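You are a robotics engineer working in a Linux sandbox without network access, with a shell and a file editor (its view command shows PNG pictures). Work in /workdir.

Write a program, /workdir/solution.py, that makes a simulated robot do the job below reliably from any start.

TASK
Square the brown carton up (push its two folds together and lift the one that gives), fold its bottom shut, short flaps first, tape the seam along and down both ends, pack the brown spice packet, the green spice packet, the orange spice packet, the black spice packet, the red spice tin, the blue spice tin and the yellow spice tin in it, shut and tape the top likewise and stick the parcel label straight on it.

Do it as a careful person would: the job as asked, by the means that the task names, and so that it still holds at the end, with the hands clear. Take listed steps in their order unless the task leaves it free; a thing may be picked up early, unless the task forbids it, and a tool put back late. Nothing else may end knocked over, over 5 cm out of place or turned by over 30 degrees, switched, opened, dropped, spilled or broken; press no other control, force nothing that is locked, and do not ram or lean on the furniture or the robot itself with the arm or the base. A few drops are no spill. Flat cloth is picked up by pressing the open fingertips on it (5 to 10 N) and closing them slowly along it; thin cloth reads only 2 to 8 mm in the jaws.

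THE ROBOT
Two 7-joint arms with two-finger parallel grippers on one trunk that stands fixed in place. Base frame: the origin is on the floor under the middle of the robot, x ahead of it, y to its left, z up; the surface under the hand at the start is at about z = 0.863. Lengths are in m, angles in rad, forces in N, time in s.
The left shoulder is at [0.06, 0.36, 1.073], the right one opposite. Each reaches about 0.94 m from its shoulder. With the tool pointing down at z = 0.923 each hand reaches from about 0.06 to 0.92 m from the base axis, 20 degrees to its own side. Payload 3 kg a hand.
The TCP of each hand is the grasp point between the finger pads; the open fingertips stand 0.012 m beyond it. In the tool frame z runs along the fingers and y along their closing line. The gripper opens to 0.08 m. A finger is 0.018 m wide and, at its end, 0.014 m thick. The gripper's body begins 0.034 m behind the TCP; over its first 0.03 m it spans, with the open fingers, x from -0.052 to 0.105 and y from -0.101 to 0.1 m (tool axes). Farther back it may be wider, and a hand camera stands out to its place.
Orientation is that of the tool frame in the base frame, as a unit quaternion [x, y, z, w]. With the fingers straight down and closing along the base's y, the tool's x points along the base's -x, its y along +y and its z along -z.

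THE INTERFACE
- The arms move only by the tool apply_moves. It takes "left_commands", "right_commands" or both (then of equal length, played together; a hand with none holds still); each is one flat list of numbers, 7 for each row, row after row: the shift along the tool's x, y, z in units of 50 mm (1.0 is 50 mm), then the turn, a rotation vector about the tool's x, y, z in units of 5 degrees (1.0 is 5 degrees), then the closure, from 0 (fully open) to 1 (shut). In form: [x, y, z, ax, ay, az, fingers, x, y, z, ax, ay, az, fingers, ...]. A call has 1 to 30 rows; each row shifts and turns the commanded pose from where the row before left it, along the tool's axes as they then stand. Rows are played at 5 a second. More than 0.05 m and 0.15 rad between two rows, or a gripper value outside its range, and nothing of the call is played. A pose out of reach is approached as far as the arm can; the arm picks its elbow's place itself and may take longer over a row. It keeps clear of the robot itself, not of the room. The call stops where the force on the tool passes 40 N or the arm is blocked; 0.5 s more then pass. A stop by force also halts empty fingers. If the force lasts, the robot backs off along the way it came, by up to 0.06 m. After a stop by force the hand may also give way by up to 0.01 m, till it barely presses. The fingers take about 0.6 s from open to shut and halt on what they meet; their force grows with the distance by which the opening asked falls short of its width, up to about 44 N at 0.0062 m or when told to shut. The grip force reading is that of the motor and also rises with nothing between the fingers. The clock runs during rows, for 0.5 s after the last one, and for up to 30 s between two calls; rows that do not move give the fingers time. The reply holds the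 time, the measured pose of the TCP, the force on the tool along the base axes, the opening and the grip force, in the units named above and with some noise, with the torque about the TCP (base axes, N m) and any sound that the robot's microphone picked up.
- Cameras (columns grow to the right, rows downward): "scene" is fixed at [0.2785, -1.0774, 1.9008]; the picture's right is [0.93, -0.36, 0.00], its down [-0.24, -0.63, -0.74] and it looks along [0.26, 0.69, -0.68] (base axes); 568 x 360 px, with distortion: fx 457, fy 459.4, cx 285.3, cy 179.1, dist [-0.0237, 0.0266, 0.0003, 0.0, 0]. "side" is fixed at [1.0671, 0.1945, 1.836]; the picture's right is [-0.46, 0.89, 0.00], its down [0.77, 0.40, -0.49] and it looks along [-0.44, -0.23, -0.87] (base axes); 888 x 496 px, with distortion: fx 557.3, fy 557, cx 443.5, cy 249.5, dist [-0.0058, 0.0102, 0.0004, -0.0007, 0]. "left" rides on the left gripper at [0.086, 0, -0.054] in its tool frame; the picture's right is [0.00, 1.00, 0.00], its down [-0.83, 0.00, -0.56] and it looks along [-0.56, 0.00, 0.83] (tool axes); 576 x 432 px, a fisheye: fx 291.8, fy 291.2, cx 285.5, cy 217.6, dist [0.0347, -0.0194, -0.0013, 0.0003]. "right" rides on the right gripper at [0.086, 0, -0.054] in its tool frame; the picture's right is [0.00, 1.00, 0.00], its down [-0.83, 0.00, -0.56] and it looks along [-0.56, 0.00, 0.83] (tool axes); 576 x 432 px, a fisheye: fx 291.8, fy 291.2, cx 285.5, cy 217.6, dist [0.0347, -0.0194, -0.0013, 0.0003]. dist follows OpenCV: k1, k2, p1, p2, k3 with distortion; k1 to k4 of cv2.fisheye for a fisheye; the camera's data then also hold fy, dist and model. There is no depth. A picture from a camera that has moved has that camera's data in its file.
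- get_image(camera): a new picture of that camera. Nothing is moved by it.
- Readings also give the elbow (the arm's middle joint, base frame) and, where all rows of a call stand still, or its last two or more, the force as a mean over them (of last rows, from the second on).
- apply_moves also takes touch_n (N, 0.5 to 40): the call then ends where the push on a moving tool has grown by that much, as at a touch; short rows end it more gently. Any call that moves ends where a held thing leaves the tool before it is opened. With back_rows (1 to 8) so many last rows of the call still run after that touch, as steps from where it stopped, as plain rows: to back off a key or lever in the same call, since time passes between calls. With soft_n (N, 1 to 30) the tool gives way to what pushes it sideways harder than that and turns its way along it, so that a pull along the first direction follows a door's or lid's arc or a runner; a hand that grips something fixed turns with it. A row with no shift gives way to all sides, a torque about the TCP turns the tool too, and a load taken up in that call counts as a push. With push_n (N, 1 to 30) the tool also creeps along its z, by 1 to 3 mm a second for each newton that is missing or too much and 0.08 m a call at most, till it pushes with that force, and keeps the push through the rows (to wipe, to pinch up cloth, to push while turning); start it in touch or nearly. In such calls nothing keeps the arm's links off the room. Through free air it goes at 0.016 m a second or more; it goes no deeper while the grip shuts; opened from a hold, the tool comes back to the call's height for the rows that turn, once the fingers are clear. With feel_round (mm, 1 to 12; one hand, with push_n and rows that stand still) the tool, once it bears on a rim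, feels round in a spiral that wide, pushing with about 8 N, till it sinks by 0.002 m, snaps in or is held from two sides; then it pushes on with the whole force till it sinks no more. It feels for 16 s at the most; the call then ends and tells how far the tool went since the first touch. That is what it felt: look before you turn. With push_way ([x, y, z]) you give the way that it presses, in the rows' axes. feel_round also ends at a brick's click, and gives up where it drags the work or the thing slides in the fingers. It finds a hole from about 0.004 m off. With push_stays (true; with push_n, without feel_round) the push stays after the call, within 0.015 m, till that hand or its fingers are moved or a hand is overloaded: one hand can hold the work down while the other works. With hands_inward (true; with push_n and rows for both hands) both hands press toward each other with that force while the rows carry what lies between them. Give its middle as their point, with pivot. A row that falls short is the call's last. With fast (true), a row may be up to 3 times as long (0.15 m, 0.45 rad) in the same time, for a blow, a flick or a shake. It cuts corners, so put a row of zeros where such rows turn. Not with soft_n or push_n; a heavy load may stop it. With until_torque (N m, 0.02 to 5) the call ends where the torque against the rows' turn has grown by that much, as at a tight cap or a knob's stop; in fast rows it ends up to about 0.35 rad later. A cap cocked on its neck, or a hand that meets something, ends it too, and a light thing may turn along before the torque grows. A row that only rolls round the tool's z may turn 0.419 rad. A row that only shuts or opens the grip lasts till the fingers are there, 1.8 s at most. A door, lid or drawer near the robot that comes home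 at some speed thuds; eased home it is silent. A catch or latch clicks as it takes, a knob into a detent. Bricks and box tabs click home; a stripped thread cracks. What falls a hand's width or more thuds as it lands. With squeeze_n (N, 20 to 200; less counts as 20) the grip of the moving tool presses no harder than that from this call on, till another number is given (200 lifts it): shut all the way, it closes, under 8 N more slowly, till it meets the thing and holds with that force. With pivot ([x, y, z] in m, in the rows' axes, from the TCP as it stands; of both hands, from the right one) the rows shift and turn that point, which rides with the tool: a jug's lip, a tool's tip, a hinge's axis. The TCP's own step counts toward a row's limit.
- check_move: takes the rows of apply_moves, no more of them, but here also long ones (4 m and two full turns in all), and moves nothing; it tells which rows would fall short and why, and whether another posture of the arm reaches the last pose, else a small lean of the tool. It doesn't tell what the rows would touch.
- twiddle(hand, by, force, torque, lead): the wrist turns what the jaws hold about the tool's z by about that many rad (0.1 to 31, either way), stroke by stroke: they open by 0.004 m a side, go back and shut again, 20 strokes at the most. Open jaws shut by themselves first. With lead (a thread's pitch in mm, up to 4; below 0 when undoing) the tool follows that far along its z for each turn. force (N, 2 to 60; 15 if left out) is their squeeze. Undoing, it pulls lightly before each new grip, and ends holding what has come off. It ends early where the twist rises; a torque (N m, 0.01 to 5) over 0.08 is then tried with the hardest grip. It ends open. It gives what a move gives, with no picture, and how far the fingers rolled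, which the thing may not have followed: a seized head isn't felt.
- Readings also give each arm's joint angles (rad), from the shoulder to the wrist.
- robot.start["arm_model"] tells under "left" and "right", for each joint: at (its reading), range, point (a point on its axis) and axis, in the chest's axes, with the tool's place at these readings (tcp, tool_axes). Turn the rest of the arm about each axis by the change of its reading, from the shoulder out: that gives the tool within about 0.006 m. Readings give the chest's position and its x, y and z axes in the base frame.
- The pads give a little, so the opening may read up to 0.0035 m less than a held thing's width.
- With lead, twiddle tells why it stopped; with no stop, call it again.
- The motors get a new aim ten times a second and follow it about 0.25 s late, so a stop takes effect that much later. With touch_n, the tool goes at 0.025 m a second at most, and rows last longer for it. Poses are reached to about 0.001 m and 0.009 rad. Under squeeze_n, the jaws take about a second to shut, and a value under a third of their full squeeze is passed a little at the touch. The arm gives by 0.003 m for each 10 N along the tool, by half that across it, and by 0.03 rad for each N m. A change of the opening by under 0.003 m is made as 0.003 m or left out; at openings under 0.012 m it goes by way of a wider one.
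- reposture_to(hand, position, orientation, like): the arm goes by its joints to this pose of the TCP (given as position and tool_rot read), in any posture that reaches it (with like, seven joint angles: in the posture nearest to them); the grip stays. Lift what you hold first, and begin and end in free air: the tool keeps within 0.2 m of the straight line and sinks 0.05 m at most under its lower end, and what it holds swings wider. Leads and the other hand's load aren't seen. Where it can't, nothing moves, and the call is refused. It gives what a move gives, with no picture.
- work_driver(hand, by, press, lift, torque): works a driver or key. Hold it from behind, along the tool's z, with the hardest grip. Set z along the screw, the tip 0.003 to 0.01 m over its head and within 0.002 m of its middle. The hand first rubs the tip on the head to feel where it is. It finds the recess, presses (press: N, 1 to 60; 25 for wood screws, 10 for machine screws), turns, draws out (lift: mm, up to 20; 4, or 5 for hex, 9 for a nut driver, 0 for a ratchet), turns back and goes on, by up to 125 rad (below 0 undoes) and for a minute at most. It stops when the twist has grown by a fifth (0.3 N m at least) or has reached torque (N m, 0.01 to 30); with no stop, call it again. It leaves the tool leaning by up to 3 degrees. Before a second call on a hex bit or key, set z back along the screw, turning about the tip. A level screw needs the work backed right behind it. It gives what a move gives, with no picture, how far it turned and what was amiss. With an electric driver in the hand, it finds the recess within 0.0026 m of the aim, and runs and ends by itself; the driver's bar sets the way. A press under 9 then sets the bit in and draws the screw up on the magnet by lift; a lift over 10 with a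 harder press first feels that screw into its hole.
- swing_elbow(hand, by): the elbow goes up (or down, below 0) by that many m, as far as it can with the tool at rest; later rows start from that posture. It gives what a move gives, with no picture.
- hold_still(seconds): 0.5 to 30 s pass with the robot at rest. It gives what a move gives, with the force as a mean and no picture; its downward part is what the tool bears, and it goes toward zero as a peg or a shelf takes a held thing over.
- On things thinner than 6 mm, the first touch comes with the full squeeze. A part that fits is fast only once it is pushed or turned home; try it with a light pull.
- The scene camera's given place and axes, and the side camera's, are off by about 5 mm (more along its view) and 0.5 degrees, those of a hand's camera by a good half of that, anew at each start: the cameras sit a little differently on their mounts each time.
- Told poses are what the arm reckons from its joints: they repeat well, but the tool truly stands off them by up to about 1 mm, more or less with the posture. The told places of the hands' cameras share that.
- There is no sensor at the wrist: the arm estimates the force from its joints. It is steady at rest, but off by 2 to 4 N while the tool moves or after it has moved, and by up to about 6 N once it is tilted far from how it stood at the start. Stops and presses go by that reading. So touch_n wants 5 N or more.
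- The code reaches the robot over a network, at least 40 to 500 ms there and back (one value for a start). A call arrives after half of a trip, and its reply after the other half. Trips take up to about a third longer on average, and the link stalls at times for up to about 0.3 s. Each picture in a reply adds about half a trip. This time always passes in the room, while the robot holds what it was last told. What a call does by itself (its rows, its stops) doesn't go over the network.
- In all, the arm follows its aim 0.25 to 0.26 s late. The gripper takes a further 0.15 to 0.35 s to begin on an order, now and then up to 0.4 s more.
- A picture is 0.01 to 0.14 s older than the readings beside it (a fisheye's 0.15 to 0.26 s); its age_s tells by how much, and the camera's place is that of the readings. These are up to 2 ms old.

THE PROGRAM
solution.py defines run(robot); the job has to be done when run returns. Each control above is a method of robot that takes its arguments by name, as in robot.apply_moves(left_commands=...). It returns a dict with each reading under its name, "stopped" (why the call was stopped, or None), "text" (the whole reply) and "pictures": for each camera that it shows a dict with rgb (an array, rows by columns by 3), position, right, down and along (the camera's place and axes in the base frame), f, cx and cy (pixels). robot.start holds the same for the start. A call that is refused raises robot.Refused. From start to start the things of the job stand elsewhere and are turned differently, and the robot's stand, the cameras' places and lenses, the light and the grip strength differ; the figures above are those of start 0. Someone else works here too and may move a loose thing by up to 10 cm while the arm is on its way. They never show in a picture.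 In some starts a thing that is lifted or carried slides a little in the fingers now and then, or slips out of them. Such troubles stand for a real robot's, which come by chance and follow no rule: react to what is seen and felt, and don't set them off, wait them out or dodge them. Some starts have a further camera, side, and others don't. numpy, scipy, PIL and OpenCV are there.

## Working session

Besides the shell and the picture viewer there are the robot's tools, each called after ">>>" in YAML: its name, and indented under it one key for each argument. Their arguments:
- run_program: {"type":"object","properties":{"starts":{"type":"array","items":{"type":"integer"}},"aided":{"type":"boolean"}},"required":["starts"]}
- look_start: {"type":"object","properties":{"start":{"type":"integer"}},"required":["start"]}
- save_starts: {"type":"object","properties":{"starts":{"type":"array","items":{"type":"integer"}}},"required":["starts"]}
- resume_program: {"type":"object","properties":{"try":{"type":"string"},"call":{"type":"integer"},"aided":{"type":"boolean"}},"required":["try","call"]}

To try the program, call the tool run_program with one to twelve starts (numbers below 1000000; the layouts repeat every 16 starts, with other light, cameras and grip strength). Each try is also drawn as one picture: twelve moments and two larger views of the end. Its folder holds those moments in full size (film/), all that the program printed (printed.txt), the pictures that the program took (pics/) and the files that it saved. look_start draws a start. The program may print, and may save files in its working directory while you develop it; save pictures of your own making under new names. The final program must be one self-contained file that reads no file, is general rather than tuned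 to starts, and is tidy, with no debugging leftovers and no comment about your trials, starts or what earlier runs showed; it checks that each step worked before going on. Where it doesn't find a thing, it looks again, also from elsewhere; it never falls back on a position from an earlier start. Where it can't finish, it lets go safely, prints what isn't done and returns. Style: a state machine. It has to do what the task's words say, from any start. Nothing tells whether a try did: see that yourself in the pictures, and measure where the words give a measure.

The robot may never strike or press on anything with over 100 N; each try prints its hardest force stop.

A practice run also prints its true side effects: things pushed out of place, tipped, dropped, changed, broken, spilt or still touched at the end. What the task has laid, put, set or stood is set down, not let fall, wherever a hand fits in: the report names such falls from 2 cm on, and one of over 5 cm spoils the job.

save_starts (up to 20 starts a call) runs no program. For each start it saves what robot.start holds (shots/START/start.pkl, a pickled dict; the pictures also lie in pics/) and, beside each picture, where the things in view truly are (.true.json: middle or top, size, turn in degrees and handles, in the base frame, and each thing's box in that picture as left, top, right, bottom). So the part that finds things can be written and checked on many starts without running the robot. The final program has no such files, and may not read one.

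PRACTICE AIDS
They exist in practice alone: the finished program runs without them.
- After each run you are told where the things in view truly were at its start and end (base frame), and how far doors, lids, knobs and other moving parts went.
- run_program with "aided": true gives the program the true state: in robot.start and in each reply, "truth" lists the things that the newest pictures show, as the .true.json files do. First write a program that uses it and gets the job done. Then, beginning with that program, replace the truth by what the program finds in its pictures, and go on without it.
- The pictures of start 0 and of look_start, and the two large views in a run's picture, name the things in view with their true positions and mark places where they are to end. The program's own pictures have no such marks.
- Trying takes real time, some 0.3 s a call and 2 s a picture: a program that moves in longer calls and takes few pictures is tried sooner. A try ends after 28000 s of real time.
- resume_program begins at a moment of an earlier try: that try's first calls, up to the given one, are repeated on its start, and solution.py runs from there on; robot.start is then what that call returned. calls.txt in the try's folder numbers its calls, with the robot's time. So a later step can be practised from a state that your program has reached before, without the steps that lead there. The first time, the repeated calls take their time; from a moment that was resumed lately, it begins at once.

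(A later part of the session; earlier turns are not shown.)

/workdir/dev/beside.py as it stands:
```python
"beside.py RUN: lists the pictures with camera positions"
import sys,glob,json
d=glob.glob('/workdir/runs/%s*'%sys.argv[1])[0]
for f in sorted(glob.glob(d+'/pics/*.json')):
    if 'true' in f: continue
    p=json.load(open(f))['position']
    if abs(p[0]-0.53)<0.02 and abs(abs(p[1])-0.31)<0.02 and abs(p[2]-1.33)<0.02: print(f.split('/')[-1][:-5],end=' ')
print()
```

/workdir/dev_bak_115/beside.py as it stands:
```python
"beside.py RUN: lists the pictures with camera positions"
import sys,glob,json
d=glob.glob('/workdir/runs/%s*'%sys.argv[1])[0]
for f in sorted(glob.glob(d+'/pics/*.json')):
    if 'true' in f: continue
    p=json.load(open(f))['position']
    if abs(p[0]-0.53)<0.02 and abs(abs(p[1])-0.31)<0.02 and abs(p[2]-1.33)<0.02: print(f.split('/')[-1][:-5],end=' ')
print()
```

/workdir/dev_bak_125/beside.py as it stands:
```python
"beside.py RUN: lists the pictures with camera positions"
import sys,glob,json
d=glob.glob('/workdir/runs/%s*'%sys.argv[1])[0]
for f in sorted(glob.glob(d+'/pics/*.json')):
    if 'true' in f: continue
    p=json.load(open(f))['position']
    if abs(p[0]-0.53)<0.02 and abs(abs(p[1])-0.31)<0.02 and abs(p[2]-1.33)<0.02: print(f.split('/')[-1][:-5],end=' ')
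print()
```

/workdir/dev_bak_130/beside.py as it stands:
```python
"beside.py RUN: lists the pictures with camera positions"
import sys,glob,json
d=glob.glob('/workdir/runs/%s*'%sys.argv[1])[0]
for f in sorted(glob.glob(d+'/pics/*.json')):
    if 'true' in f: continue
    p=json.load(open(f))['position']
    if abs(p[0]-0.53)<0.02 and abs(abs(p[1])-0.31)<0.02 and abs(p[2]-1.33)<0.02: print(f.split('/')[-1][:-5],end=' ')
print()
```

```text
truly, at the start (base frame, m): brown carton middle [0.641, -0.033, 0.865], turned -95.0 degrees; spice packet middle [0.612, 0.194, 0.882], turned -136.0 degrees; brown carton inside top [0.596, -0.029, 0.951], turned -95.0 degrees; spice packet middle [0.784, 0.318, 0.882], turned 28.0 degrees; spice packet middle [0.708, 0.173, 0.882], turned -159.0 degrees; spice packet middle [0.617, 0.358, 0.882], turned 15.0 degrees; spice tin middle [0.496, 0.38, 0.882], turned 55.0 degrees; spice tin middle [0.414, 0.138, 0.882], turned 64.0 degrees; spice tin middle [0.442, 0.253, 0.882], turned -59.0 degrees; parcel label middle [0.662, -0.548, 0.938], turned -79.0 degrees; brown carton back bottom flap middle [0.532, -0.194, 0.875], turned to 0.0 degrees (shut 90.0, open 0.0); brown carton back wall middle [0.626, -0.202, 0.875], turned to 178.0 degrees (shut 90.0, open 0.0); brown carton front bottom flap middle [0.547, -0.024, 0.865], turned to 0.0 degrees (shut 90.0, open 0.0); brown carton back top flap middle [0.719, -0.21, 0.875], turned to 0.0 degrees (shut 90.0, open 0.0); brown carton left bottom flap middle [0.554, 0.01, 0.872], turned to 0.0 degrees (shut 90.0, open 0.0); brown carton left wall middle [0.644, 0.002, 0.872], turned to 2.0 degrees (shut 90.0, open 0.0)
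truly, at the end (base frame, m): brown carton middle [0.533, -0.067, 0.915], turned 175.0 degrees; spice packet middle [0.627, 0.052, 0.889], turned -90.0 degrees; brown carton inside top [0.541, 0.019, 0.871], turned 175.0 degrees; spice packet middle [0.448, 0.064, 0.889], turned 82.0 degrees; spice packet middle [0.492, 0.061, 0.889], turned -98.0 degrees; spice packet middle [0.556, 0.055, 0.887], turned 85.0 degrees; spice tin middle [0.628, -0.015, 0.89], turned 7.0 degrees; spice tin middle [0.449, -0.003, 0.89], turned -38.0 degrees; spice tin middle [0.54, -0.007, 0.886], turned -152.0 degrees; parcel label middle [0.532, -0.019, 0.968], turned -95.0 degrees; red tape gun middle [0.734, -0.396, 0.892], turned 5.0 degrees; label feeder middle [0.688, -0.542, 0.9], turned -79.0 degrees; brown carton back top flap middle [0.541, 0.063, 0.966], turned to 90.2 degrees (shut 90.0, open 0.0); brown carton right top flap middle [0.46, 0.027, 0.962], turned to 90.0 degrees (shut 90.0, open 0.0); brown carton left top flap middle [0.617, 0.011, 0.962], turned to 90.0 degrees (shut 90.0, open 0.0); brown carton back wall middle [0.544, 0.106, 0.915], turned to 91.5 degrees (shut 90.0, open 0.0)
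truly, parts that move: brown carton back bottom flap turns from 90 (shut) to 0 (open) degrees: 0 at the start, -1.2 to 90.3 on the way, 90 at the end; brown carton back wall turns from 90 (shut) to 0 (open) degrees: 178 at the start, 48.8 to 178 on the way, 91.5 at the end; brown carton front bottom flap turns from 90 (shut) to 0 (open) degrees: 0 at the start, 0 to 90.3 on the way, 90 at the end; brown carton back top flap turns from 90 (shut) to 0 (open) degrees: 0 at the start, 0 to 90.3 on the way, 90.2 at the end; brown carton left bottom flap turns from 90 (shut) to 0 (open) degrees: 0 at the start, -0.3 to 123.7 on the way, 89.7 at the end; brown carton left wall turns from 90 (shut) to 0 (open) degrees: 2 at the start, 2 to 131.2 on the way, 88.5 at the end; brown carton left top flap turns from 90 (shut) to 0 (open) degrees: 0 at the start, -1.5 to 113 on the way, 90 at the end; brown carton right wall turns from 90 (shut) to 0 (open) degrees: 2 at the start, 2 to 90.4 on the way, 88.5 at the end
clear: the held thing has slipped out
pack: the held thing has slipped out
pack: the held thing has slipped out
pack: the held thing has slipped out
pack: the held thing has slipped out

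start 129: the program ran to its end; ended at 1301 s after 515 calls; force stops 0; side effects: none; picture: runs/131_start129/film.png
truly, at the start (base frame, m): brown carton middle [0.629, -0.116, 0.865], turned -58.0 degrees; spice packet middle [0.874, 0.287, 0.882], turned -166.0 degrees; brown carton inside top [0.591, -0.14, 0.951], turned -58.0 degrees; spice packet middle [0.425, 0.051, 0.882], turned 24.0 degrees; spice packet middle [0.657, 0.184, 0.882], turned -171.0 degrees; spice packet middle [0.781, 0.154, 0.882], turned -98.0 degrees; spice tin middle [0.608, 0.086, 0.882], turned -100.0 degrees; spice tin middle [0.618, 0.306, 0.882], turned 50.0 degrees; spice tin middle [0.467, 0.267, 0.882], turned -22.0 degrees; parcel label middle [0.767, -0.65, 0.938], turned -81.0 degrees; brown carton back bottom flap middle [0.639, -0.31, 0.875], turned to 0.0 degrees (shut 90.0, open 0.0); brown carton front bottom flap middle [0.549, -0.166, 0.865], turned to 0.0 degrees (shut 90.0, open 0.0); brown carton left bottom flap middle [0.534, -0.134, 0.872], turned to 0.0 degrees (shut 90.0, open 0.0); brown carton back wall middle [0.719, -0.261, 0.875], turned to 178.0 degrees (shut 90.0, open 0.0); brown carton left wall middle [0.61, -0.087, 0.872], turned to 2.0 degrees (shut 90.0, open 0.0); brown carton back top flap middle [0.798, -0.211, 0.875], turned to 0.0 degrees (shut 90.0, open 0.0)
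truly, at the end (base frame, m): brown carton middle [0.535, -0.068, 0.915], turned 176.0 degrees; spice packet middle [0.632, 0.057, 0.889], turned 100.0 degrees; brown carton inside top [0.541, 0.018, 0.871], turned 176.0 degrees; spice packet middle [0.449, 0.067, 0.889], turned -102.0 degrees; spice packet middle [0.493, 0.062, 0.889], turned 78.0 degrees; spice packet middle [0.557, 0.056, 0.887], turned 86.0 degrees; spice tin middle [0.628, -0.018, 0.89], turned -128.0 degrees; spice tin middle [0.448, -0.003, 0.89], turned 8.0 degrees; spice tin middle [0.541, -0.01, 0.886], turned -57.0 degrees; parcel label middle [0.534, -0.021, 0.968], turned -94.0 degrees; red tape gun middle [0.562, -0.498, 0.892], turned 2.0 degrees; brown carton back top flap middle [0.54, 0.062, 0.966], turned to 90.2 degrees (shut 90.0, open 0.0); brown carton right top flap middle [0.461, 0.025, 0.962], turned to 89.9 degrees (shut 90.0, open 0.0); brown carton back wall middle [0.543, 0.105, 0.915], turned to 91.4 degrees (shut 90.0, open 0.0); brown carton left top flap middle [0.617, 0.012, 0.962], turned to 89.9 degrees (shut 90.0, open 0.0); brown carton front top flap middle [0.538, -0.025, 0.966], turned to 90.2 degrees (shut 90.0, open 0.0)
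truly, parts that move: brown carton back bottom flap turns from 90 (shut) to 0 (open) degrees: 0 at the start, -0.4 to 90.3 on the way, 90 at the end; brown carton front bottom flap turns from 90 (shut) to 0 (open) degrees: 0 at the start, 0 to 90.3 on the way, 90 at the end; brown carton left bottom flap turns from 90 (shut) to 0 (open) degrees: 0 at the start, -0.6 to 120.2 on the way, 89.7 at the end; brown carton back wall turns from 90 (shut) to 0 (open) degrees: 178 at the start, 48 to 178 on the way, 91.4 at the end; brown carton left wall turns from 90 (shut) to 0 (open) degrees: 2 at the start, 2 to 132 on the way, 88.6 at the end; brown carton back top flap turns from 90 (shut) to 0 (open) degrees: 0 at the start, 0 to 90.3 on the way, 90.2 at the end; brown carton left top flap turns from 90 (shut) to 0 (open) degrees: 0 at the start, -1.5 to 116.5 on the way, 89.9 at the end; brown carton front top flap turns from 90 (shut) to 0 (open) degrees: 0 at the start, 0 to 90.3 on the way, 90.2 at the end
pack: not where it was: brown

start 130: the program ran to its end; ended at 1120 s after 489 calls; force stops 0; side effects: none; picture: runs/131_start130/film.png
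truly, at the start (base frame, m): brown carton middle [0.689, -0.019, 0.865], turned -90.0 degrees; spice packet middle [0.726, 0.163, 0.882], turned -81.0 degrees; brown carton inside top [0.644, -0.019, 0.951], turned -90.0 degrees; spice packet middle [0.905, 0.152, 0.882], turned -33.0 degrees; spice packet middle [0.818, 0.232, 0.882], turned -5.0 degrees; spice packet middle [0.631, 0.358, 0.882], turned -154.0 degrees; spice tin middle [0.589, 0.224, 0.882], turned 125.0 degrees; spice tin middle [0.443, 0.212, 0.882], turned -155.0 degrees; spice tin middle [0.667, 0.278, 0.882], turned -15.0 degrees; parcel label middle [0.746, -0.591, 0.938], turned -89.0 degrees; brown carton back bottom flap middle [0.596, -0.19, 0.875], turned to 0.0 degrees (shut 90.0, open 0.0); brown carton right bottom flap middle [0.601, -0.225, 0.868], turned to -0.0 degrees (shut 90.0, open 0.0); brown carton front bottom flap middle [0.595, -0.02, 0.865], turned to 0.0 degrees (shut 90.0, open 0.0); brown carton back wall middle [0.69, -0.189, 0.875], turned to 178.0 degrees (shut 90.0, open 0.0); brown carton left bottom flap middle [0.598, 0.015, 0.872], turned to 0.0 degrees (shut 90.0, open 0.0); brown carton right wall middle [0.69, -0.224, 0.868], turned to 2.0 degrees (shut 90.0, open 0.0)
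truly, at the end (base frame, m): brown carton middle [0.532, -0.068, 0.915], turned 176.0 degrees; spice packet middle [0.629, 0.056, 0.889], turned 104.0 degrees; brown carton inside top [0.538, 0.018, 0.871], turned 176.0 degrees; spice packet middle [0.446, 0.067, 0.889], turned 81.0 degrees; spice packet middle [0.492, 0.063, 0.889], turned -98.0 degrees; spice packet middle [0.556, 0.056, 0.887], turned -94.0 degrees; spice tin middle [0.627, -0.015, 0.89], turned 96.0 degrees; spice tin middle [0.446, -0.002, 0.89], turned -173.0 degrees; parcel label middle [0.532, -0.023, 0.968], turned -94.0 degrees; red tape gun middle [0.646, -0.411, 0.892], turned 9.0 degrees; brown carton back top flap middle [0.54, 0.062, 0.966], turned to 90.2 degrees (shut 90.0, open 0.0); label feeder middle [0.772, -0.591, 0.9], turned -89.0 degrees; brown carton right top flap middle [0.459, 0.024, 0.962], turned to 90.0 degrees (shut 90.0, open 0.0); brown carton left top flap middle [0.616, 0.012, 0.962], turned to 90.0 degrees (shut 90.0, open 0.0); brown carton back wall middle [0.544, 0.105, 0.915], turned to 90.5 degrees (shut 90.0, open 0.0); brown carton front top flap middle [0.535, -0.025, 0.966], turned to 90.2 degrees (shut 90.0, open 0.0)
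truly, parts that move: brown carton back bottom flap turns from 90 (shut) to 0 (open) degrees: 0 at the start, -1.1 to 90.3 on the way, 90 at the end; brown carton right bottom flap turns from 90 (shut) to 0 (open) degrees: -0 at the start, -1.6 to 119.6 on the way, 89.7 at the end; brown carton front bottom flap turns from 90 (shut) to 0 (open) degrees: 0 at the start, 0 to 90.3 on the way, 90 at the end; brown carton back wall turns from 90 (shut) to 0 (open) degrees: 178 at the start, 90.3 to 178 on the way, 90.5 at the end; brown carton left bottom flap turns from 90 (shut) to 0 (open) degrees: 0 at the start, -0.7 to 120.8 on the way, 89.7 at the end; brown carton right wall turns from 90 (shut) to 0 (open) degrees: 2 at the start, 2 to 131.5 on the way, 89.5 at the end; brown carton left wall turns from 90 (shut) to 0 (open) degrees: 2 at the start, 2 to 131.5 on the way, 89.5 at the end; brown carton left top flap turns from 90 (shut) to 0 (open) degrees: 0 at the start, -1.5 to 119.6 on the way, 90 at the end
tape: the held thing has slipped out
pack: not where it was: orange

start 131: the program ran to its end; ended at 1255 s after 521 calls; force stops 0; side effects: none; picture: runs/131_start131/film.png
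truly, at the start (base frame, m): brown carton middle [0.559, -0.065, 0.865], turned -160.0 degrees; spice packet middle [0.725, 0.085, 0.882], turned -144.0 degrees; brown carton inside top [0.544, -0.023, 0.951], turned -160.0 degrees; spice packet middle [0.529, 0.157, 0.882], turned -87.0 degrees; spice packet middle [0.482, 0.28, 0.882], turned 118.0 degrees; spice packet middle [0.761, 0.348, 0.882], turned 143.0 degrees; spice tin middle [0.496, 0.448, 0.882], turned -153.0 degrees; spice tin middle [0.625, 0.27, 0.882], turned -81.0 degrees; spice tin middle [0.645, 0.346, 0.882], turned 117.0 degrees; parcel label middle [0.698, -0.514, 0.938], turned -82.0 degrees; brown carton left top flap middle [0.623, -0.137, 0.872], turned to 0.0 degrees (shut 90.0, open 0.0); brown carton front top flap middle [0.592, -0.153, 0.865], turned to 0.0 degrees (shut 90.0, open 0.0); brown carton left wall middle [0.592, -0.053, 0.872], turned to 2.0 degrees (shut 90.0, open 0.0); red tape gun middle [0.606, -0.338, 0.892], turned 11.0 degrees; brown carton left bottom flap middle [0.562, 0.032, 0.872], turned to 0.0 degrees (shut 90.0, open 0.0); brown carton front bottom flap middle [0.527, 0.023, 0.865], turned to 0.0 degrees (shut 90.0, open 0.0)
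truly, at the end (base frame, m): brown carton middle [0.53, -0.066, 0.915], turned 176.0 degrees; brown carton inside top [0.537, 0.02, 0.871], turned 176.0 degrees; spice packet middle [0.446, 0.07, 0.889], turned 80.0 degrees; spice packet middle [0.491, 0.064, 0.889], turned -101.0 degrees; spice packet middle [0.555, 0.056, 0.887], turned -95.0 degrees; spice tin middle [0.626, -0.018, 0.89], turned 142.0 degrees; spice tin middle [0.447, -0.005, 0.89], turned -106.0 degrees; spice tin middle [0.537, -0.009, 0.886], turned 74.0 degrees; parcel label middle [0.532, -0.02, 0.968], turned -94.0 degrees; red tape gun middle [0.606, -0.335, 0.892], turned 11.0 degrees; label feeder middle [0.724, -0.51, 0.9], turned -82.0 degrees; brown carton back top flap middle [0.54, 0.064, 0.966], turned to 90.2 degrees (shut 90.0, open 0.0); brown carton right top flap middle [0.458, 0.026, 0.962], turned to 90.0 degrees (shut 90.0, open 0.0); brown carton left top flap middle [0.615, 0.014, 0.962], turned to 90.0 degrees (shut 90.0, open 0.0); brown carton back wall middle [0.543, 0.107, 0.915], turned to 90.1 degrees (shut 90.0, open 0.0); brown carton front top flap middle [0.534, -0.023, 0.966], turned to 90.2 degrees (shut 90.0, open 0.0)
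truly, parts that move: brown carton left top flap turns from 90 (shut) to 0 (open) degrees: 0 at the start, -1.5 to 116.2 on the way, 90 at the end; brown carton front top flap turns from 90 (shut) to 0 (open) degrees: 0 at the start, 0 to 90.3 on the way, 90.2 at the end; brown carton left wall turns from 90 (shut) to 0 (open) degrees: 2 at the start, 2 to 132.5 on the way, 89.9 at the end; brown carton left bottom flap turns from 90 (shut) to 0 (open) degrees: 0 at the start, -1.1 to 117.8 on the way, 89.7 at the end; brown carton front bottom flap turns from 90 (shut) to 0 (open) degrees: 0 at the start, 0 to 90.3 on the way, 90 at the end; brown carton back top flap turns from 90 (shut) to 0 (open) degrees: 0 at the start, 0 to 90.3 on the way, 90.2 at the end; brown carton back wall turns from 90 (shut) to 0 (open) degrees: 178 at the start, 90.1 to 178 on the way, 90.1 at the end; utensil drawer slides from 0 (shut) to 224 (open) mm: 0 at the start, 0 to 0 on the way, 0 at the end
tape: the held thing has slipped out

start 132: the program ran to its end; ended at 1078 s after 472 calls; force stops 0; side effects: none; picture: runs/131_start132/film.png
truly, at the start (base frame, m): brown carton middle [0.627, -0.018, 0.865], turned -91.0 degrees; spice packet middle [0.581, 0.194, 0.882], turned -63.0 degrees; brown carton inside top [0.582, -0.017, 0.951], turned -91.0 degrees; spice packet middle [0.528, 0.305, 0.882], turned 166.0 degrees; spice packet middle [0.74, 0.237, 0.882], turned -49.0 degrees; spice packet middle [0.834, 0.336, 0.882], turned 168.0 degrees; spice tin middle [0.498, 0.204, 0.882], turned 84.0 degrees; spice tin middle [0.397, 0.052, 0.882], turned -33.0 degrees; spice tin middle [0.434, 0.32, 0.882], turned -63.0 degrees; parcel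 label middle [0.683, -0.546, 0.938], turned -93.0 degrees; brown carton back wall middle [0.624, -0.187, 0.875], turned to 178.0 degrees (shut 90.0, open 0.0); brown carton back bottom flap middle [0.53, -0.186, 0.875], turned to 0.0 degrees (shut 90.0, open 0.0); brown carton back top flap middle [0.718, -0.189, 0.875], turned to 0.0 degrees (shut 90.0, open 0.0); brown carton left wall middle [0.628, 0.018, 0.872], turned to 2.0 degrees (shut 90.0, open 0.0); brown carton front bottom flap middle [0.533, -0.016, 0.865], turned to 0.0 degrees (shut 90.0, open 0.0); brown carton left bottom flap middle [0.538, 0.019, 0.872], turned to 0.0 degrees (shut 90.0, open 0.0)
truly, at the end (base frame, m): brown carton middle [0.532, -0.069, 0.915], turned 176.0 degrees; spice packet middle [0.629, 0.057, 0.889], turned 99.0 degrees; brown carton inside top [0.538, 0.017, 0.871], turned 176.0 degrees; spice packet middle [0.445, 0.068, 0.889], turned -99.0 degrees; spice packet middle [0.49, 0.065, 0.889], turned 81.0 degrees; spice packet middle [0.554, 0.057, 0.887], turned -94.0 degrees; spice tin middle [0.626, -0.02, 0.89], turned 75.0 degrees; spice tin middle [0.446, -0.003, 0.89], turned -57.0 degrees; spice tin middle [0.535, -0.009, 0.886], turned -103.0 degrees; parcel label middle [0.532, -0.022, 0.968], turned -94.0 degrees; red tape gun middle [0.534, -0.388, 0.892], turned 13.0 degrees; label feeder middle [0.709, -0.547, 0.9], turned -93.0 degrees; brown carton back top flap middle [0.538, 0.061, 0.966], turned to 90.2 degrees (shut 90.0, open 0.0); brown carton right top flap middle [0.458, 0.024, 0.962], turned to 89.9 degrees (shut 90.0, open 0.0); brown carton left top flap middle [0.615, 0.011, 0.962], turned to 89.9 degrees (shut 90.0, open 0.0); brown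 carton back wall middle [0.541, 0.104, 0.915], turned to 91.2 degrees (shut 90.0, open 0.0)
truly, parts that move: brown carton back wall turns from 90 (shut) to 0 (open) degrees: 178 at the start, 90.6 to 178 on the way, 91.2 at the end; brown carton back bottom flap turns from 90 (shut) to 0 (open) degrees: 0 at the start, -0.4 to 90.3 on the way, 90 at the end; brown carton back top flap turns from 90 (shut) to 0 (open) degrees: 0 at the start, 0 to 90.3 on the way, 90.2 at the end; brown carton left wall turns from 90 (shut) to 0 (open) degrees: 2 at the start, 2 to 131.3 on the way, 88.8 at the end; brown carton front bottom flap turns from 90 (shut) to 0 (open) degrees: 0 at the start, 0 to 90.3 on the way, 90 at the end; brown carton left bottom flap turns from 90 (shut) to 0 (open) degrees: 0 at the start, -1.3 to 121.7 on the way, 89.7 at the end; brown carton left top flap turns from 90 (shut) to 0 (open) degrees: 0 at the start, -1.4 to 119.8 on the way, 89.9 at the end; brown carton right bottom flap turns from 90 (shut) to 0 (open) degrees: -0 at the start, -2 to 117.8 on the way, 89.8 at the end

start 133: the program ran to its end; ended at 1007 s after 455 calls; force stops 0; side effects: none; picture: runs/131_start133/film.png
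truly, at the start (base frame, m): brown carton middle [0.532, -0.01, 0.865], turned 174.0 degrees; spice packet middle [0.539, 0.234, 0.882], turned -160.0 degrees; brown carton inside top [0.536, 0.034, 0.951], turned 174.0 degrees; spice packet middle [0.582, 0.367, 0.882], turned -21.0 degrees; spice packet middle [0.8, 0.203, 0.882], turned -88.0 degrees; spice packet middle [0.773, 0.385, 0.882], turned 91.0 degrees; spice tin middle [0.456, 0.321, 0.882], turned -41.0 degrees; spice tin middle [0.442, 0.208, 0.882], turned -125.0 degrees; spice tin middle [0.651, 0.256, 0.882], turned 77.0 degrees; parcel label middle [0.687, -0.543, 0.938], turned -96.0 degrees; brown carton left top flap middle [0.558, -0.103, 0.872], turned to 0.0 degrees (shut 90.0, open 0.0); brown carton front top flap middle [0.522, -0.104, 0.865], turned to 0.0 degrees (shut 90.0, open 0.0); brown carton left wall middle [0.567, -0.014, 0.872], turned to 2.0 degrees (shut 90.0, open 0.0); brown carton left bottom flap middle [0.576, 0.076, 0.872], turned to 0.0 degrees (shut 90.0, open 0.0); brown carton front bottom flap middle [0.541, 0.083, 0.865], turned to 0.0 degrees (shut 90.0, open 0.0); brown carton back top flap middle [0.353, -0.086, 0.875], turned to 0.0 degrees (shut 90.0, open 0.0)
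truly, at the end (base frame, m): brown carton middle [0.532, -0.072, 0.915], turned 175.0 degrees; spice packet middle [0.634, 0.042, 0.889], turned -86.0 degrees; brown carton inside top [0.541, 0.015, 0.871], turned 175.0 degrees; spice packet middle [0.452, 0.07, 0.889], turned 74.0 degrees; spice packet middle [0.496, 0.06, 0.889], turned 74.0 degrees; spice packet middle [0.557, 0.054, 0.887], turned -96.0 degrees; spice tin middle [0.63, -0.017, 0.89], turned -84.0 degrees; spice tin middle [0.449, -0.004, 0.89], turned -151.0 degrees; spice tin middle [0.541, -0.011, 0.886], turned 45.0 degrees; parcel label middle [0.532, -0.026, 0.968], turned -95.0 degrees; red tape gun middle [0.575, -0.419, 0.892], turned 1.0 degrees; label feeder middle [0.713, -0.546, 0.9], turned -96.0 degrees; brown carton back top flap middle [0.542, 0.058, 0.966], turned to 90.2 degrees (shut 90.0, open 0.0); brown carton right top flap middle [0.461, 0.023, 0.962], turned to 89.9 degrees (shut 90.0, open 0.0); brown carton back wall middle [0.546, 0.101, 0.915], turned to 91.0 degrees (shut 90.0, open 0.0); brown carton left top flap middle [0.617, 0.007, 0.962], turned to 89.9 degrees (shut 90.0, open 0.0)
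truly, parts that move: brown carton left top flap turns from 90 (shut) to 0 (open) degrees: 0 at the start, -1.5 to 118.6 on the way, 89.9 at the end; brown carton front top flap turns from 90 (shut) to 0 (open) degrees: 0 at the start, 0 to 90.3 on the way, 90.2 at the end; brown carton left wall turns from 90 (shut) to 0 (open) degrees: 2 at the start, 2 to 132.1 on the way, 89 at the end; brown carton left bottom flap turns from 90 (shut) to 0 (open) degrees: 0 at the start, -0.2 to 117.1 on the way, 89.7 at the end; brown carton front bottom flap turns from 90 (shut) to 0 (open) degrees: 0 at the start, 0 to 90.3 on the way, 90 at the end; brown carton back top flap turns from 90 (shut) to 0 (open) degrees: 0 at the start, 0 to 90.3 on the way, 90.2 at the end; brown carton back bottom flap turns from 90 (shut) to 0 (open) degrees: 0 at the start, -0.4 to 90.3 on the way, 90 at the end; brown carton right bottom flap turns from 90 (shut) to 0 (open) degrees: -0 at the start, -1.4 to 119.3 on the way, 89.7 at the end

start 134: the program ran to its end; ended at 1068 s after 474 calls; force stops 0; side effects: none; picture: runs/131_start134/film.png
truly, at the start (base frame, m): brown carton middle [0.635, -0.093, 0.865], turned -168.0 degrees; spice packet middle [0.708, 0.224, 0.882], turned -28.0 degrees; brown carton inside top [0.626, -0.049, 0.951], turned -168.0 degrees; spice packet middle [0.566, 0.284, 0.882], turned 103.0 degrees; spice packet middle [0.859, 0.293, 0.882], turned -109.0 degrees; spice packet middle [0.709, 0.306, 0.882], turned -5.0 degrees; spice tin middle [0.523, 0.146, 0.882], turned 130.0 degrees; spice tin middle [0.701, 0.403, 0.882], turned -22.0 degrees; spice tin middle [0.463, 0.252, 0.882], turned -148.0 degrees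; parcel label middle [0.7, -0.567, 0.938], turned -86.0 degrees; brown carton back top flap middle [0.489, -0.22, 0.875], turned to 0.0 degrees (shut 90.0, open 0.0); brown carton back wall middle [0.469, -0.128, 0.875], turned to 178.0 degrees (shut 90.0, open 0.0); brown carton front top flap middle [0.655, -0.185, 0.865], turned to 0.0 degrees (shut 90.0, open 0.0); brown carton left top flap middle [0.688, -0.173, 0.872], turned to 0.0 degrees (shut 90.0, open 0.0); brown carton back bottom flap middle [0.45, -0.036, 0.875], turned to 0.0 degrees (shut 90.0, open 0.0); brown carton left wall middle [0.67, -0.085, 0.872], turned to 2.0 degrees (shut 90.0, open 0.0)
truly, at the end (base frame, m): brown carton middle [0.531, -0.07, 0.915], turned 175.0 degrees; spice packet middle [0.447, 0.069, 0.889], turned -102.0 degrees; spice packet middle [0.492, 0.062, 0.889], turned -102.0 degrees; spice tin middle [0.626, -0.02, 0.89], turned 97.0 degrees; spice tin middle [0.444, -0.001, 0.89], turned -84.0 degrees; spice tin middle [0.536, -0.013, 0.886], turned 177.0 degrees; parcel label middle [0.531, -0.022, 0.968], turned -94.0 degrees; red tape gun middle [0.59, -0.376, 0.892], turned 14.0 degrees; label feeder middle [0.726, -0.565, 0.9], turned -86.0 degrees; brown carton back top flap middle [0.539, 0.061, 0.966], turned to 90.2 degrees (shut 90.0, open 0.0); brown carton right top flap middle [0.459, 0.024, 0.962], turned to 90.0 degrees (shut 90.0, open 0.0); brown carton left top flap middle [0.615, 0.01, 0.962], turned to 90.0 degrees (shut 90.0, open 0.0); brown carton back wall middle [0.543, 0.104, 0.915], turned to 90.9 degrees (shut 90.0, open 0.0); brown carton front top flap middle [0.535, -0.027, 0.966], turned to 90.2 degrees (shut 90.0, open 0.0)
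truly, parts that move: brown carton back top flap turns from 90 (shut) to 0 (open) degrees: 0 at the start, 0 to 90.3 on the way, 90.2 at the end; brown carton back wall turns from 90 (shut) to 0 (open) degrees: 178 at the start, 90.8 to 178 on the way, 90.9 at the end; brown carton front top flap turns from 90 (shut) to 0 (open) degrees: 0 at the start, 0 to 90.3 on the way, 90.2 at the end; brown carton left top flap turns from 90 (shut) to 0 (open) degrees: 0 at the start, -1.5 to 118.4 on the way, 90 at the end; brown carton back bottom flap turns from 90 (shut) to 0 (open) degrees: 0 at the start, -0.5 to 90.3 on the way, 90 at the end; brown carton left wall turns from 90 (shut) to 0 (open) degrees: 2 at the start, 2 to 132.2 on the way, 89.1 at the end; brown carton left bottom flap turns from 90 (shut) to 0 (open) degrees: 0 at the start, -1.3 to 118.8 on the way, 89.7 at the end; brown carton front bottom flap turns from 90 (shut) to 0 (open) degrees: 0 at the start, 0 to 90.3 on the way, 90 at the end

start 135: the program ran to its end; ended at 301 s after 143 calls; force stops 0; side effects: none; picture: runs/131_start135/film.png
truly, at the start (base frame, m): brown carton middle [0.656, 0.046, 0.865], turned -88.0 degrees; spice packet middle [0.707, 0.298, 0.882], turned -91.0 degrees; brown carton inside top [0.611, 0.045, 0.951], turned -88.0 degrees; spice packet middle [0.894, 0.273, 0.882], turned 27.0 degrees; spice packet middle [0.767, 0.422, 0.882], turned 178.0 degrees; spice packet middle [0.664, 0.414, 0.882], turned -151.0 degrees; spice tin middle [0.626, 0.216, 0.882], turned 27.0 degrees; spice tin middle [0.478, 0.198, 0.882], turned 113.0 degrees; spice tin middle [0.567, 0.301, 0.882], turned 73.0 degrees; parcel label middle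 [0.785, -0.483, 0.938], turned -97.0 degrees; brown carton back wall middle [0.662, -0.123, 0.875], turned to 178.0 degrees (shut 90.0, open 0.0); brown carton back bottom flap middle [0.568, -0.127, 0.875], turned to 0.0 degrees (shut 90.0, open 0.0); brown carton back top flap middle [0.755, -0.12, 0.875], turned to 0.0 degrees (shut 90.0, open 0.0); red tape gun middle [0.646, -0.314, 0.892], turned 10.0 degrees; brown carton front bottom flap middle [0.562, 0.043, 0.865], turned to 0.0 degrees (shut 90.0, open 0.0); brown carton left wall middle [0.654, 0.082, 0.872], turned to 2.0 degrees (shut 90.0, open 0.0)
truly, at the end (base frame, m): brown carton middle [0.656, 0.046, 0.865], turned -88.0 degrees; spice packet middle [0.707, 0.298, 0.882], turned -91.0 degrees; brown carton inside top [0.611, 0.045, 0.951], turned -88.0 degrees; spice packet middle [0.984, 0.297, 0.882], turned 25.0 degrees; spice packet middle [0.767, 0.422, 0.882], turned 178.0 degrees; spice packet middle [0.664, 0.414, 0.882], turned -151.0 degrees; spice tin middle [0.626, 0.216, 0.882], turned 27.0 degrees; spice tin middle [0.478, 0.198, 0.882], turned 113.0 degrees; spice tin middle [0.567, 0.301, 0.882], turned 73.0 degrees; parcel label middle [0.785, -0.483, 0.938], turned -97.0 degrees; brown carton left top flap middle [0.744, 0.085, 0.872], turned to 0.0 degrees (shut 90.0, open 0.0); brown carton left wall middle [0.654, 0.082, 0.872], turned to 2.0 degrees (shut 90.0, open 0.0)
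truly, parts that move: brown carton back wall turns from 90 (shut) to 0 (open) degrees: 178 at the start, 178 to 178 on the way, 178 at the end; brown carton back bottom flap turns from 90 (shut) to 0 (open) degrees: 0 at the start, 0 to 0 on the way, 0 at the end; brown carton back top flap turns from 90 (shut) to 0 (open) degrees: 0 at the start, 0 to 0 on the way, 0 at the end; brown carton front bottom flap turns from 90 (shut) to 0 (open) degrees: 0 at the start, 0 to 0 on the way, 0 at the end; brown carton left wall turns from 90 (shut) to 0 (open) degrees: 2 at the start, 2 to 2 on the way, 2 at the end; brown carton left bottom flap turns from 90 (shut) to 0 (open) degrees: 0 at the start, 0 to 0 on the way, 0 at the end; brown carton left top flap turns from 90 (shut) to 0 (open) degrees: 0 at the start, 0 to 0 on the way, 0 at the end; brown carton front top flap turns from 90 (shut) to 0 (open) degrees: 0 at the start, 0 to 0 on the way, 0 at the end
clear: not where it was: green
clear: there is no room to shift: green
clear: there is no room to shift: green
clear: there is no room to shift: green
clear: there is no room to shift: green
clear: there is no room to shift: green
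clear: there is no room to shift: green
clear: there is no room to shift: green
clear: there is no room to shift: green
clear: there is no room to shift: green
clear: there is no room to shift: green
clear: there is no room to shift: green
Not done: square the carton up; fold the bottom shut; tape the bottom; pack the brown item; pack the green item; pack the orange item; pack the black item; pack the red item; pack the blue item; pack the yellow item; fold the top shut; tape the top; stick the label on straight; see that the tape gun is in its place.

start 136: the program ran to its end; ended at 1401 s after 515 calls; force stops 0; side effects: none; picture: runs/131_start136/film.png
truly, at the start (base frame, m): brown carton middle [0.622, -0.019, 0.865], turned -53.0 degrees; spice packet middle [0.685, 0.235, 0.882], turned 6.0 degrees; brown carton inside top [0.586, -0.046, 0.951], turned -53.0 degrees; spice packet middle [0.69, 0.411, 0.882], turned -150.0 degrees; spice packet middle [0.789, 0.151, 0.882], turned -61.0 degrees; spice packet middle [0.727, 0.323, 0.882], turned 95.0 degrees; spice tin middle [0.596, 0.255, 0.882], turned -120.0 degrees; spice tin middle [0.511, 0.193, 0.882], turned -50.0 degrees; spice tin middle [0.554, 0.352, 0.882], turned 173.0 degrees; parcel label middle [0.694, -0.57, 0.938], turned -87.0 degrees; brown carton left bottom flap middle [0.529, -0.045, 0.872], turned to 0.0 degrees (shut 90.0, open 0.0); brown carton front bottom flap middle [0.547, -0.075, 0.865], turned to 0.0 degrees (shut 90.0, open 0.0); brown carton left wall middle [0.601, 0.009, 0.872], turned to 2.0 degrees (shut 90.0, open 0.0); brown carton back bottom flap middle [0.648, -0.211, 0.875], turned to 0.0 degrees (shut 90.0, open 0.0);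 brown carton right bottom flap middle [0.672, -0.237, 0.868], turned to -0.0 degrees (shut 90.0, open 0.0); brown carton back wall middle [0.724, -0.155, 0.875], turned to 178.0 degrees (shut 90.0, open 0.0)
truly, at the end (base frame, m): brown carton middle [0.526, -0.069, 0.915], turned 176.0 degrees; spice packet middle [0.625, 0.054, 0.889], turned -80.0 degrees; brown carton inside top [0.532, 0.018, 0.871], turned 176.0 degrees; spice packet middle [0.445, 0.071, 0.889], turned 74.0 degrees; spice packet middle [0.489, 0.063, 0.889], turned 74.0 degrees; spice packet middle [0.551, 0.055, 0.887], turned -94.0 degrees; spice tin middle [0.622, -0.021, 0.89], turned -173.0 degrees; spice tin middle [0.443, -0.004, 0.89], turned -60.0 degrees; spice tin middle [0.533, -0.012, 0.886], turned 121.0 degrees; parcel label middle [0.525, -0.022, 0.968], turned -94.0 degrees; red tape gun middle [0.659, -0.392, 0.892], turned 6.0 degrees; label feeder middle [0.72, -0.568, 0.9], turned -87.0 degrees; brown carton back top flap middle [0.535, 0.061, 0.966], turned to 90.2 degrees (shut 90.0, open 0.0); brown carton right top flap middle [0.454, 0.024, 0.962], turned to 89.9 degrees (shut 90.0, open 0.0); brown carton left top flap middle [0.611, 0.012, 0.962], turned to 89.9 degrees (shut 90.0, open 0.0); brown carton back wall middle [0.539, 0.104, 0.915], turned to 90.2 degrees (shut 90.0, open 0.0)
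truly, parts that move: brown carton left bottom flap turns from 90 (shut) to 0 (open) degrees: 0 at the start, -1.1 to 118.1 on the way, 89.7 at the end; brown carton front bottom flap turns from 90 (shut) to 0 (open) degrees: 0 at the start, 0 to 90.3 on the way, 90 at the end; brown carton left wall turns from 90 (shut) to 0 (open) degrees: 2 at the start, 2 to 131.9 on the way, 89.8 at the end; brown carton back bottom flap turns from 90 (shut) to 0 (open) degrees: 0 at the start, -0.5 to 90.3 on the way, 90 at the end; brown carton right bottom flap turns from 90 (shut) to 0 (open) degrees: -0 at the start, -1 to 118.3 on the way, 89.7 at the end; brown carton back wall turns from 90 (shut) to 0 (open) degrees: 178 at the start, 89.9 to 178 on the way, 90.2 at the end; brown carton left top flap turns from 90 (shut) to 0 (open) degrees: 0 at the start, -1.5 to 122.3 on the way, 89.9 at the end; brown carton front top flap turns from 90 (shut) to 0 (open) degrees: 0 at the start, 0 to 90.3 on the way, 90.2 at the end
pack: the held thing has slipped out
pack: the held thing has slipped out
```

```bash
cd /workdir; cmp solution.py final_v6.py; for s in 126 127 130 131 134; do python3 dev/beside.py 131_start$s | tr ' ' '\n' | grep . | tail -12 | tr '\n' ' '; echo; done
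```

```text
387_right 396_right 407_left 408_right 416_left 417_right 435_left 436_right 504_left 505_right 518_left 519_right 
394_right 403_right 414_left 415_right 423_left 424_right 442_left 443_right 510_left 511_right 524_left 525_right 
406_right 415_right 425_left 426_right 435_left 436_right 454_left 455_right 521_left 522_right 534_left 535_right 
441_right 451_right 461_left 462_right 470_left 471_right 489_left 490_right 556_left 557_right 570_left 571_right 
390_right 399_right 409_left 410_right 420_left 421_right 439_left 440_right 507_left 508_right 521_left 522_right 
```

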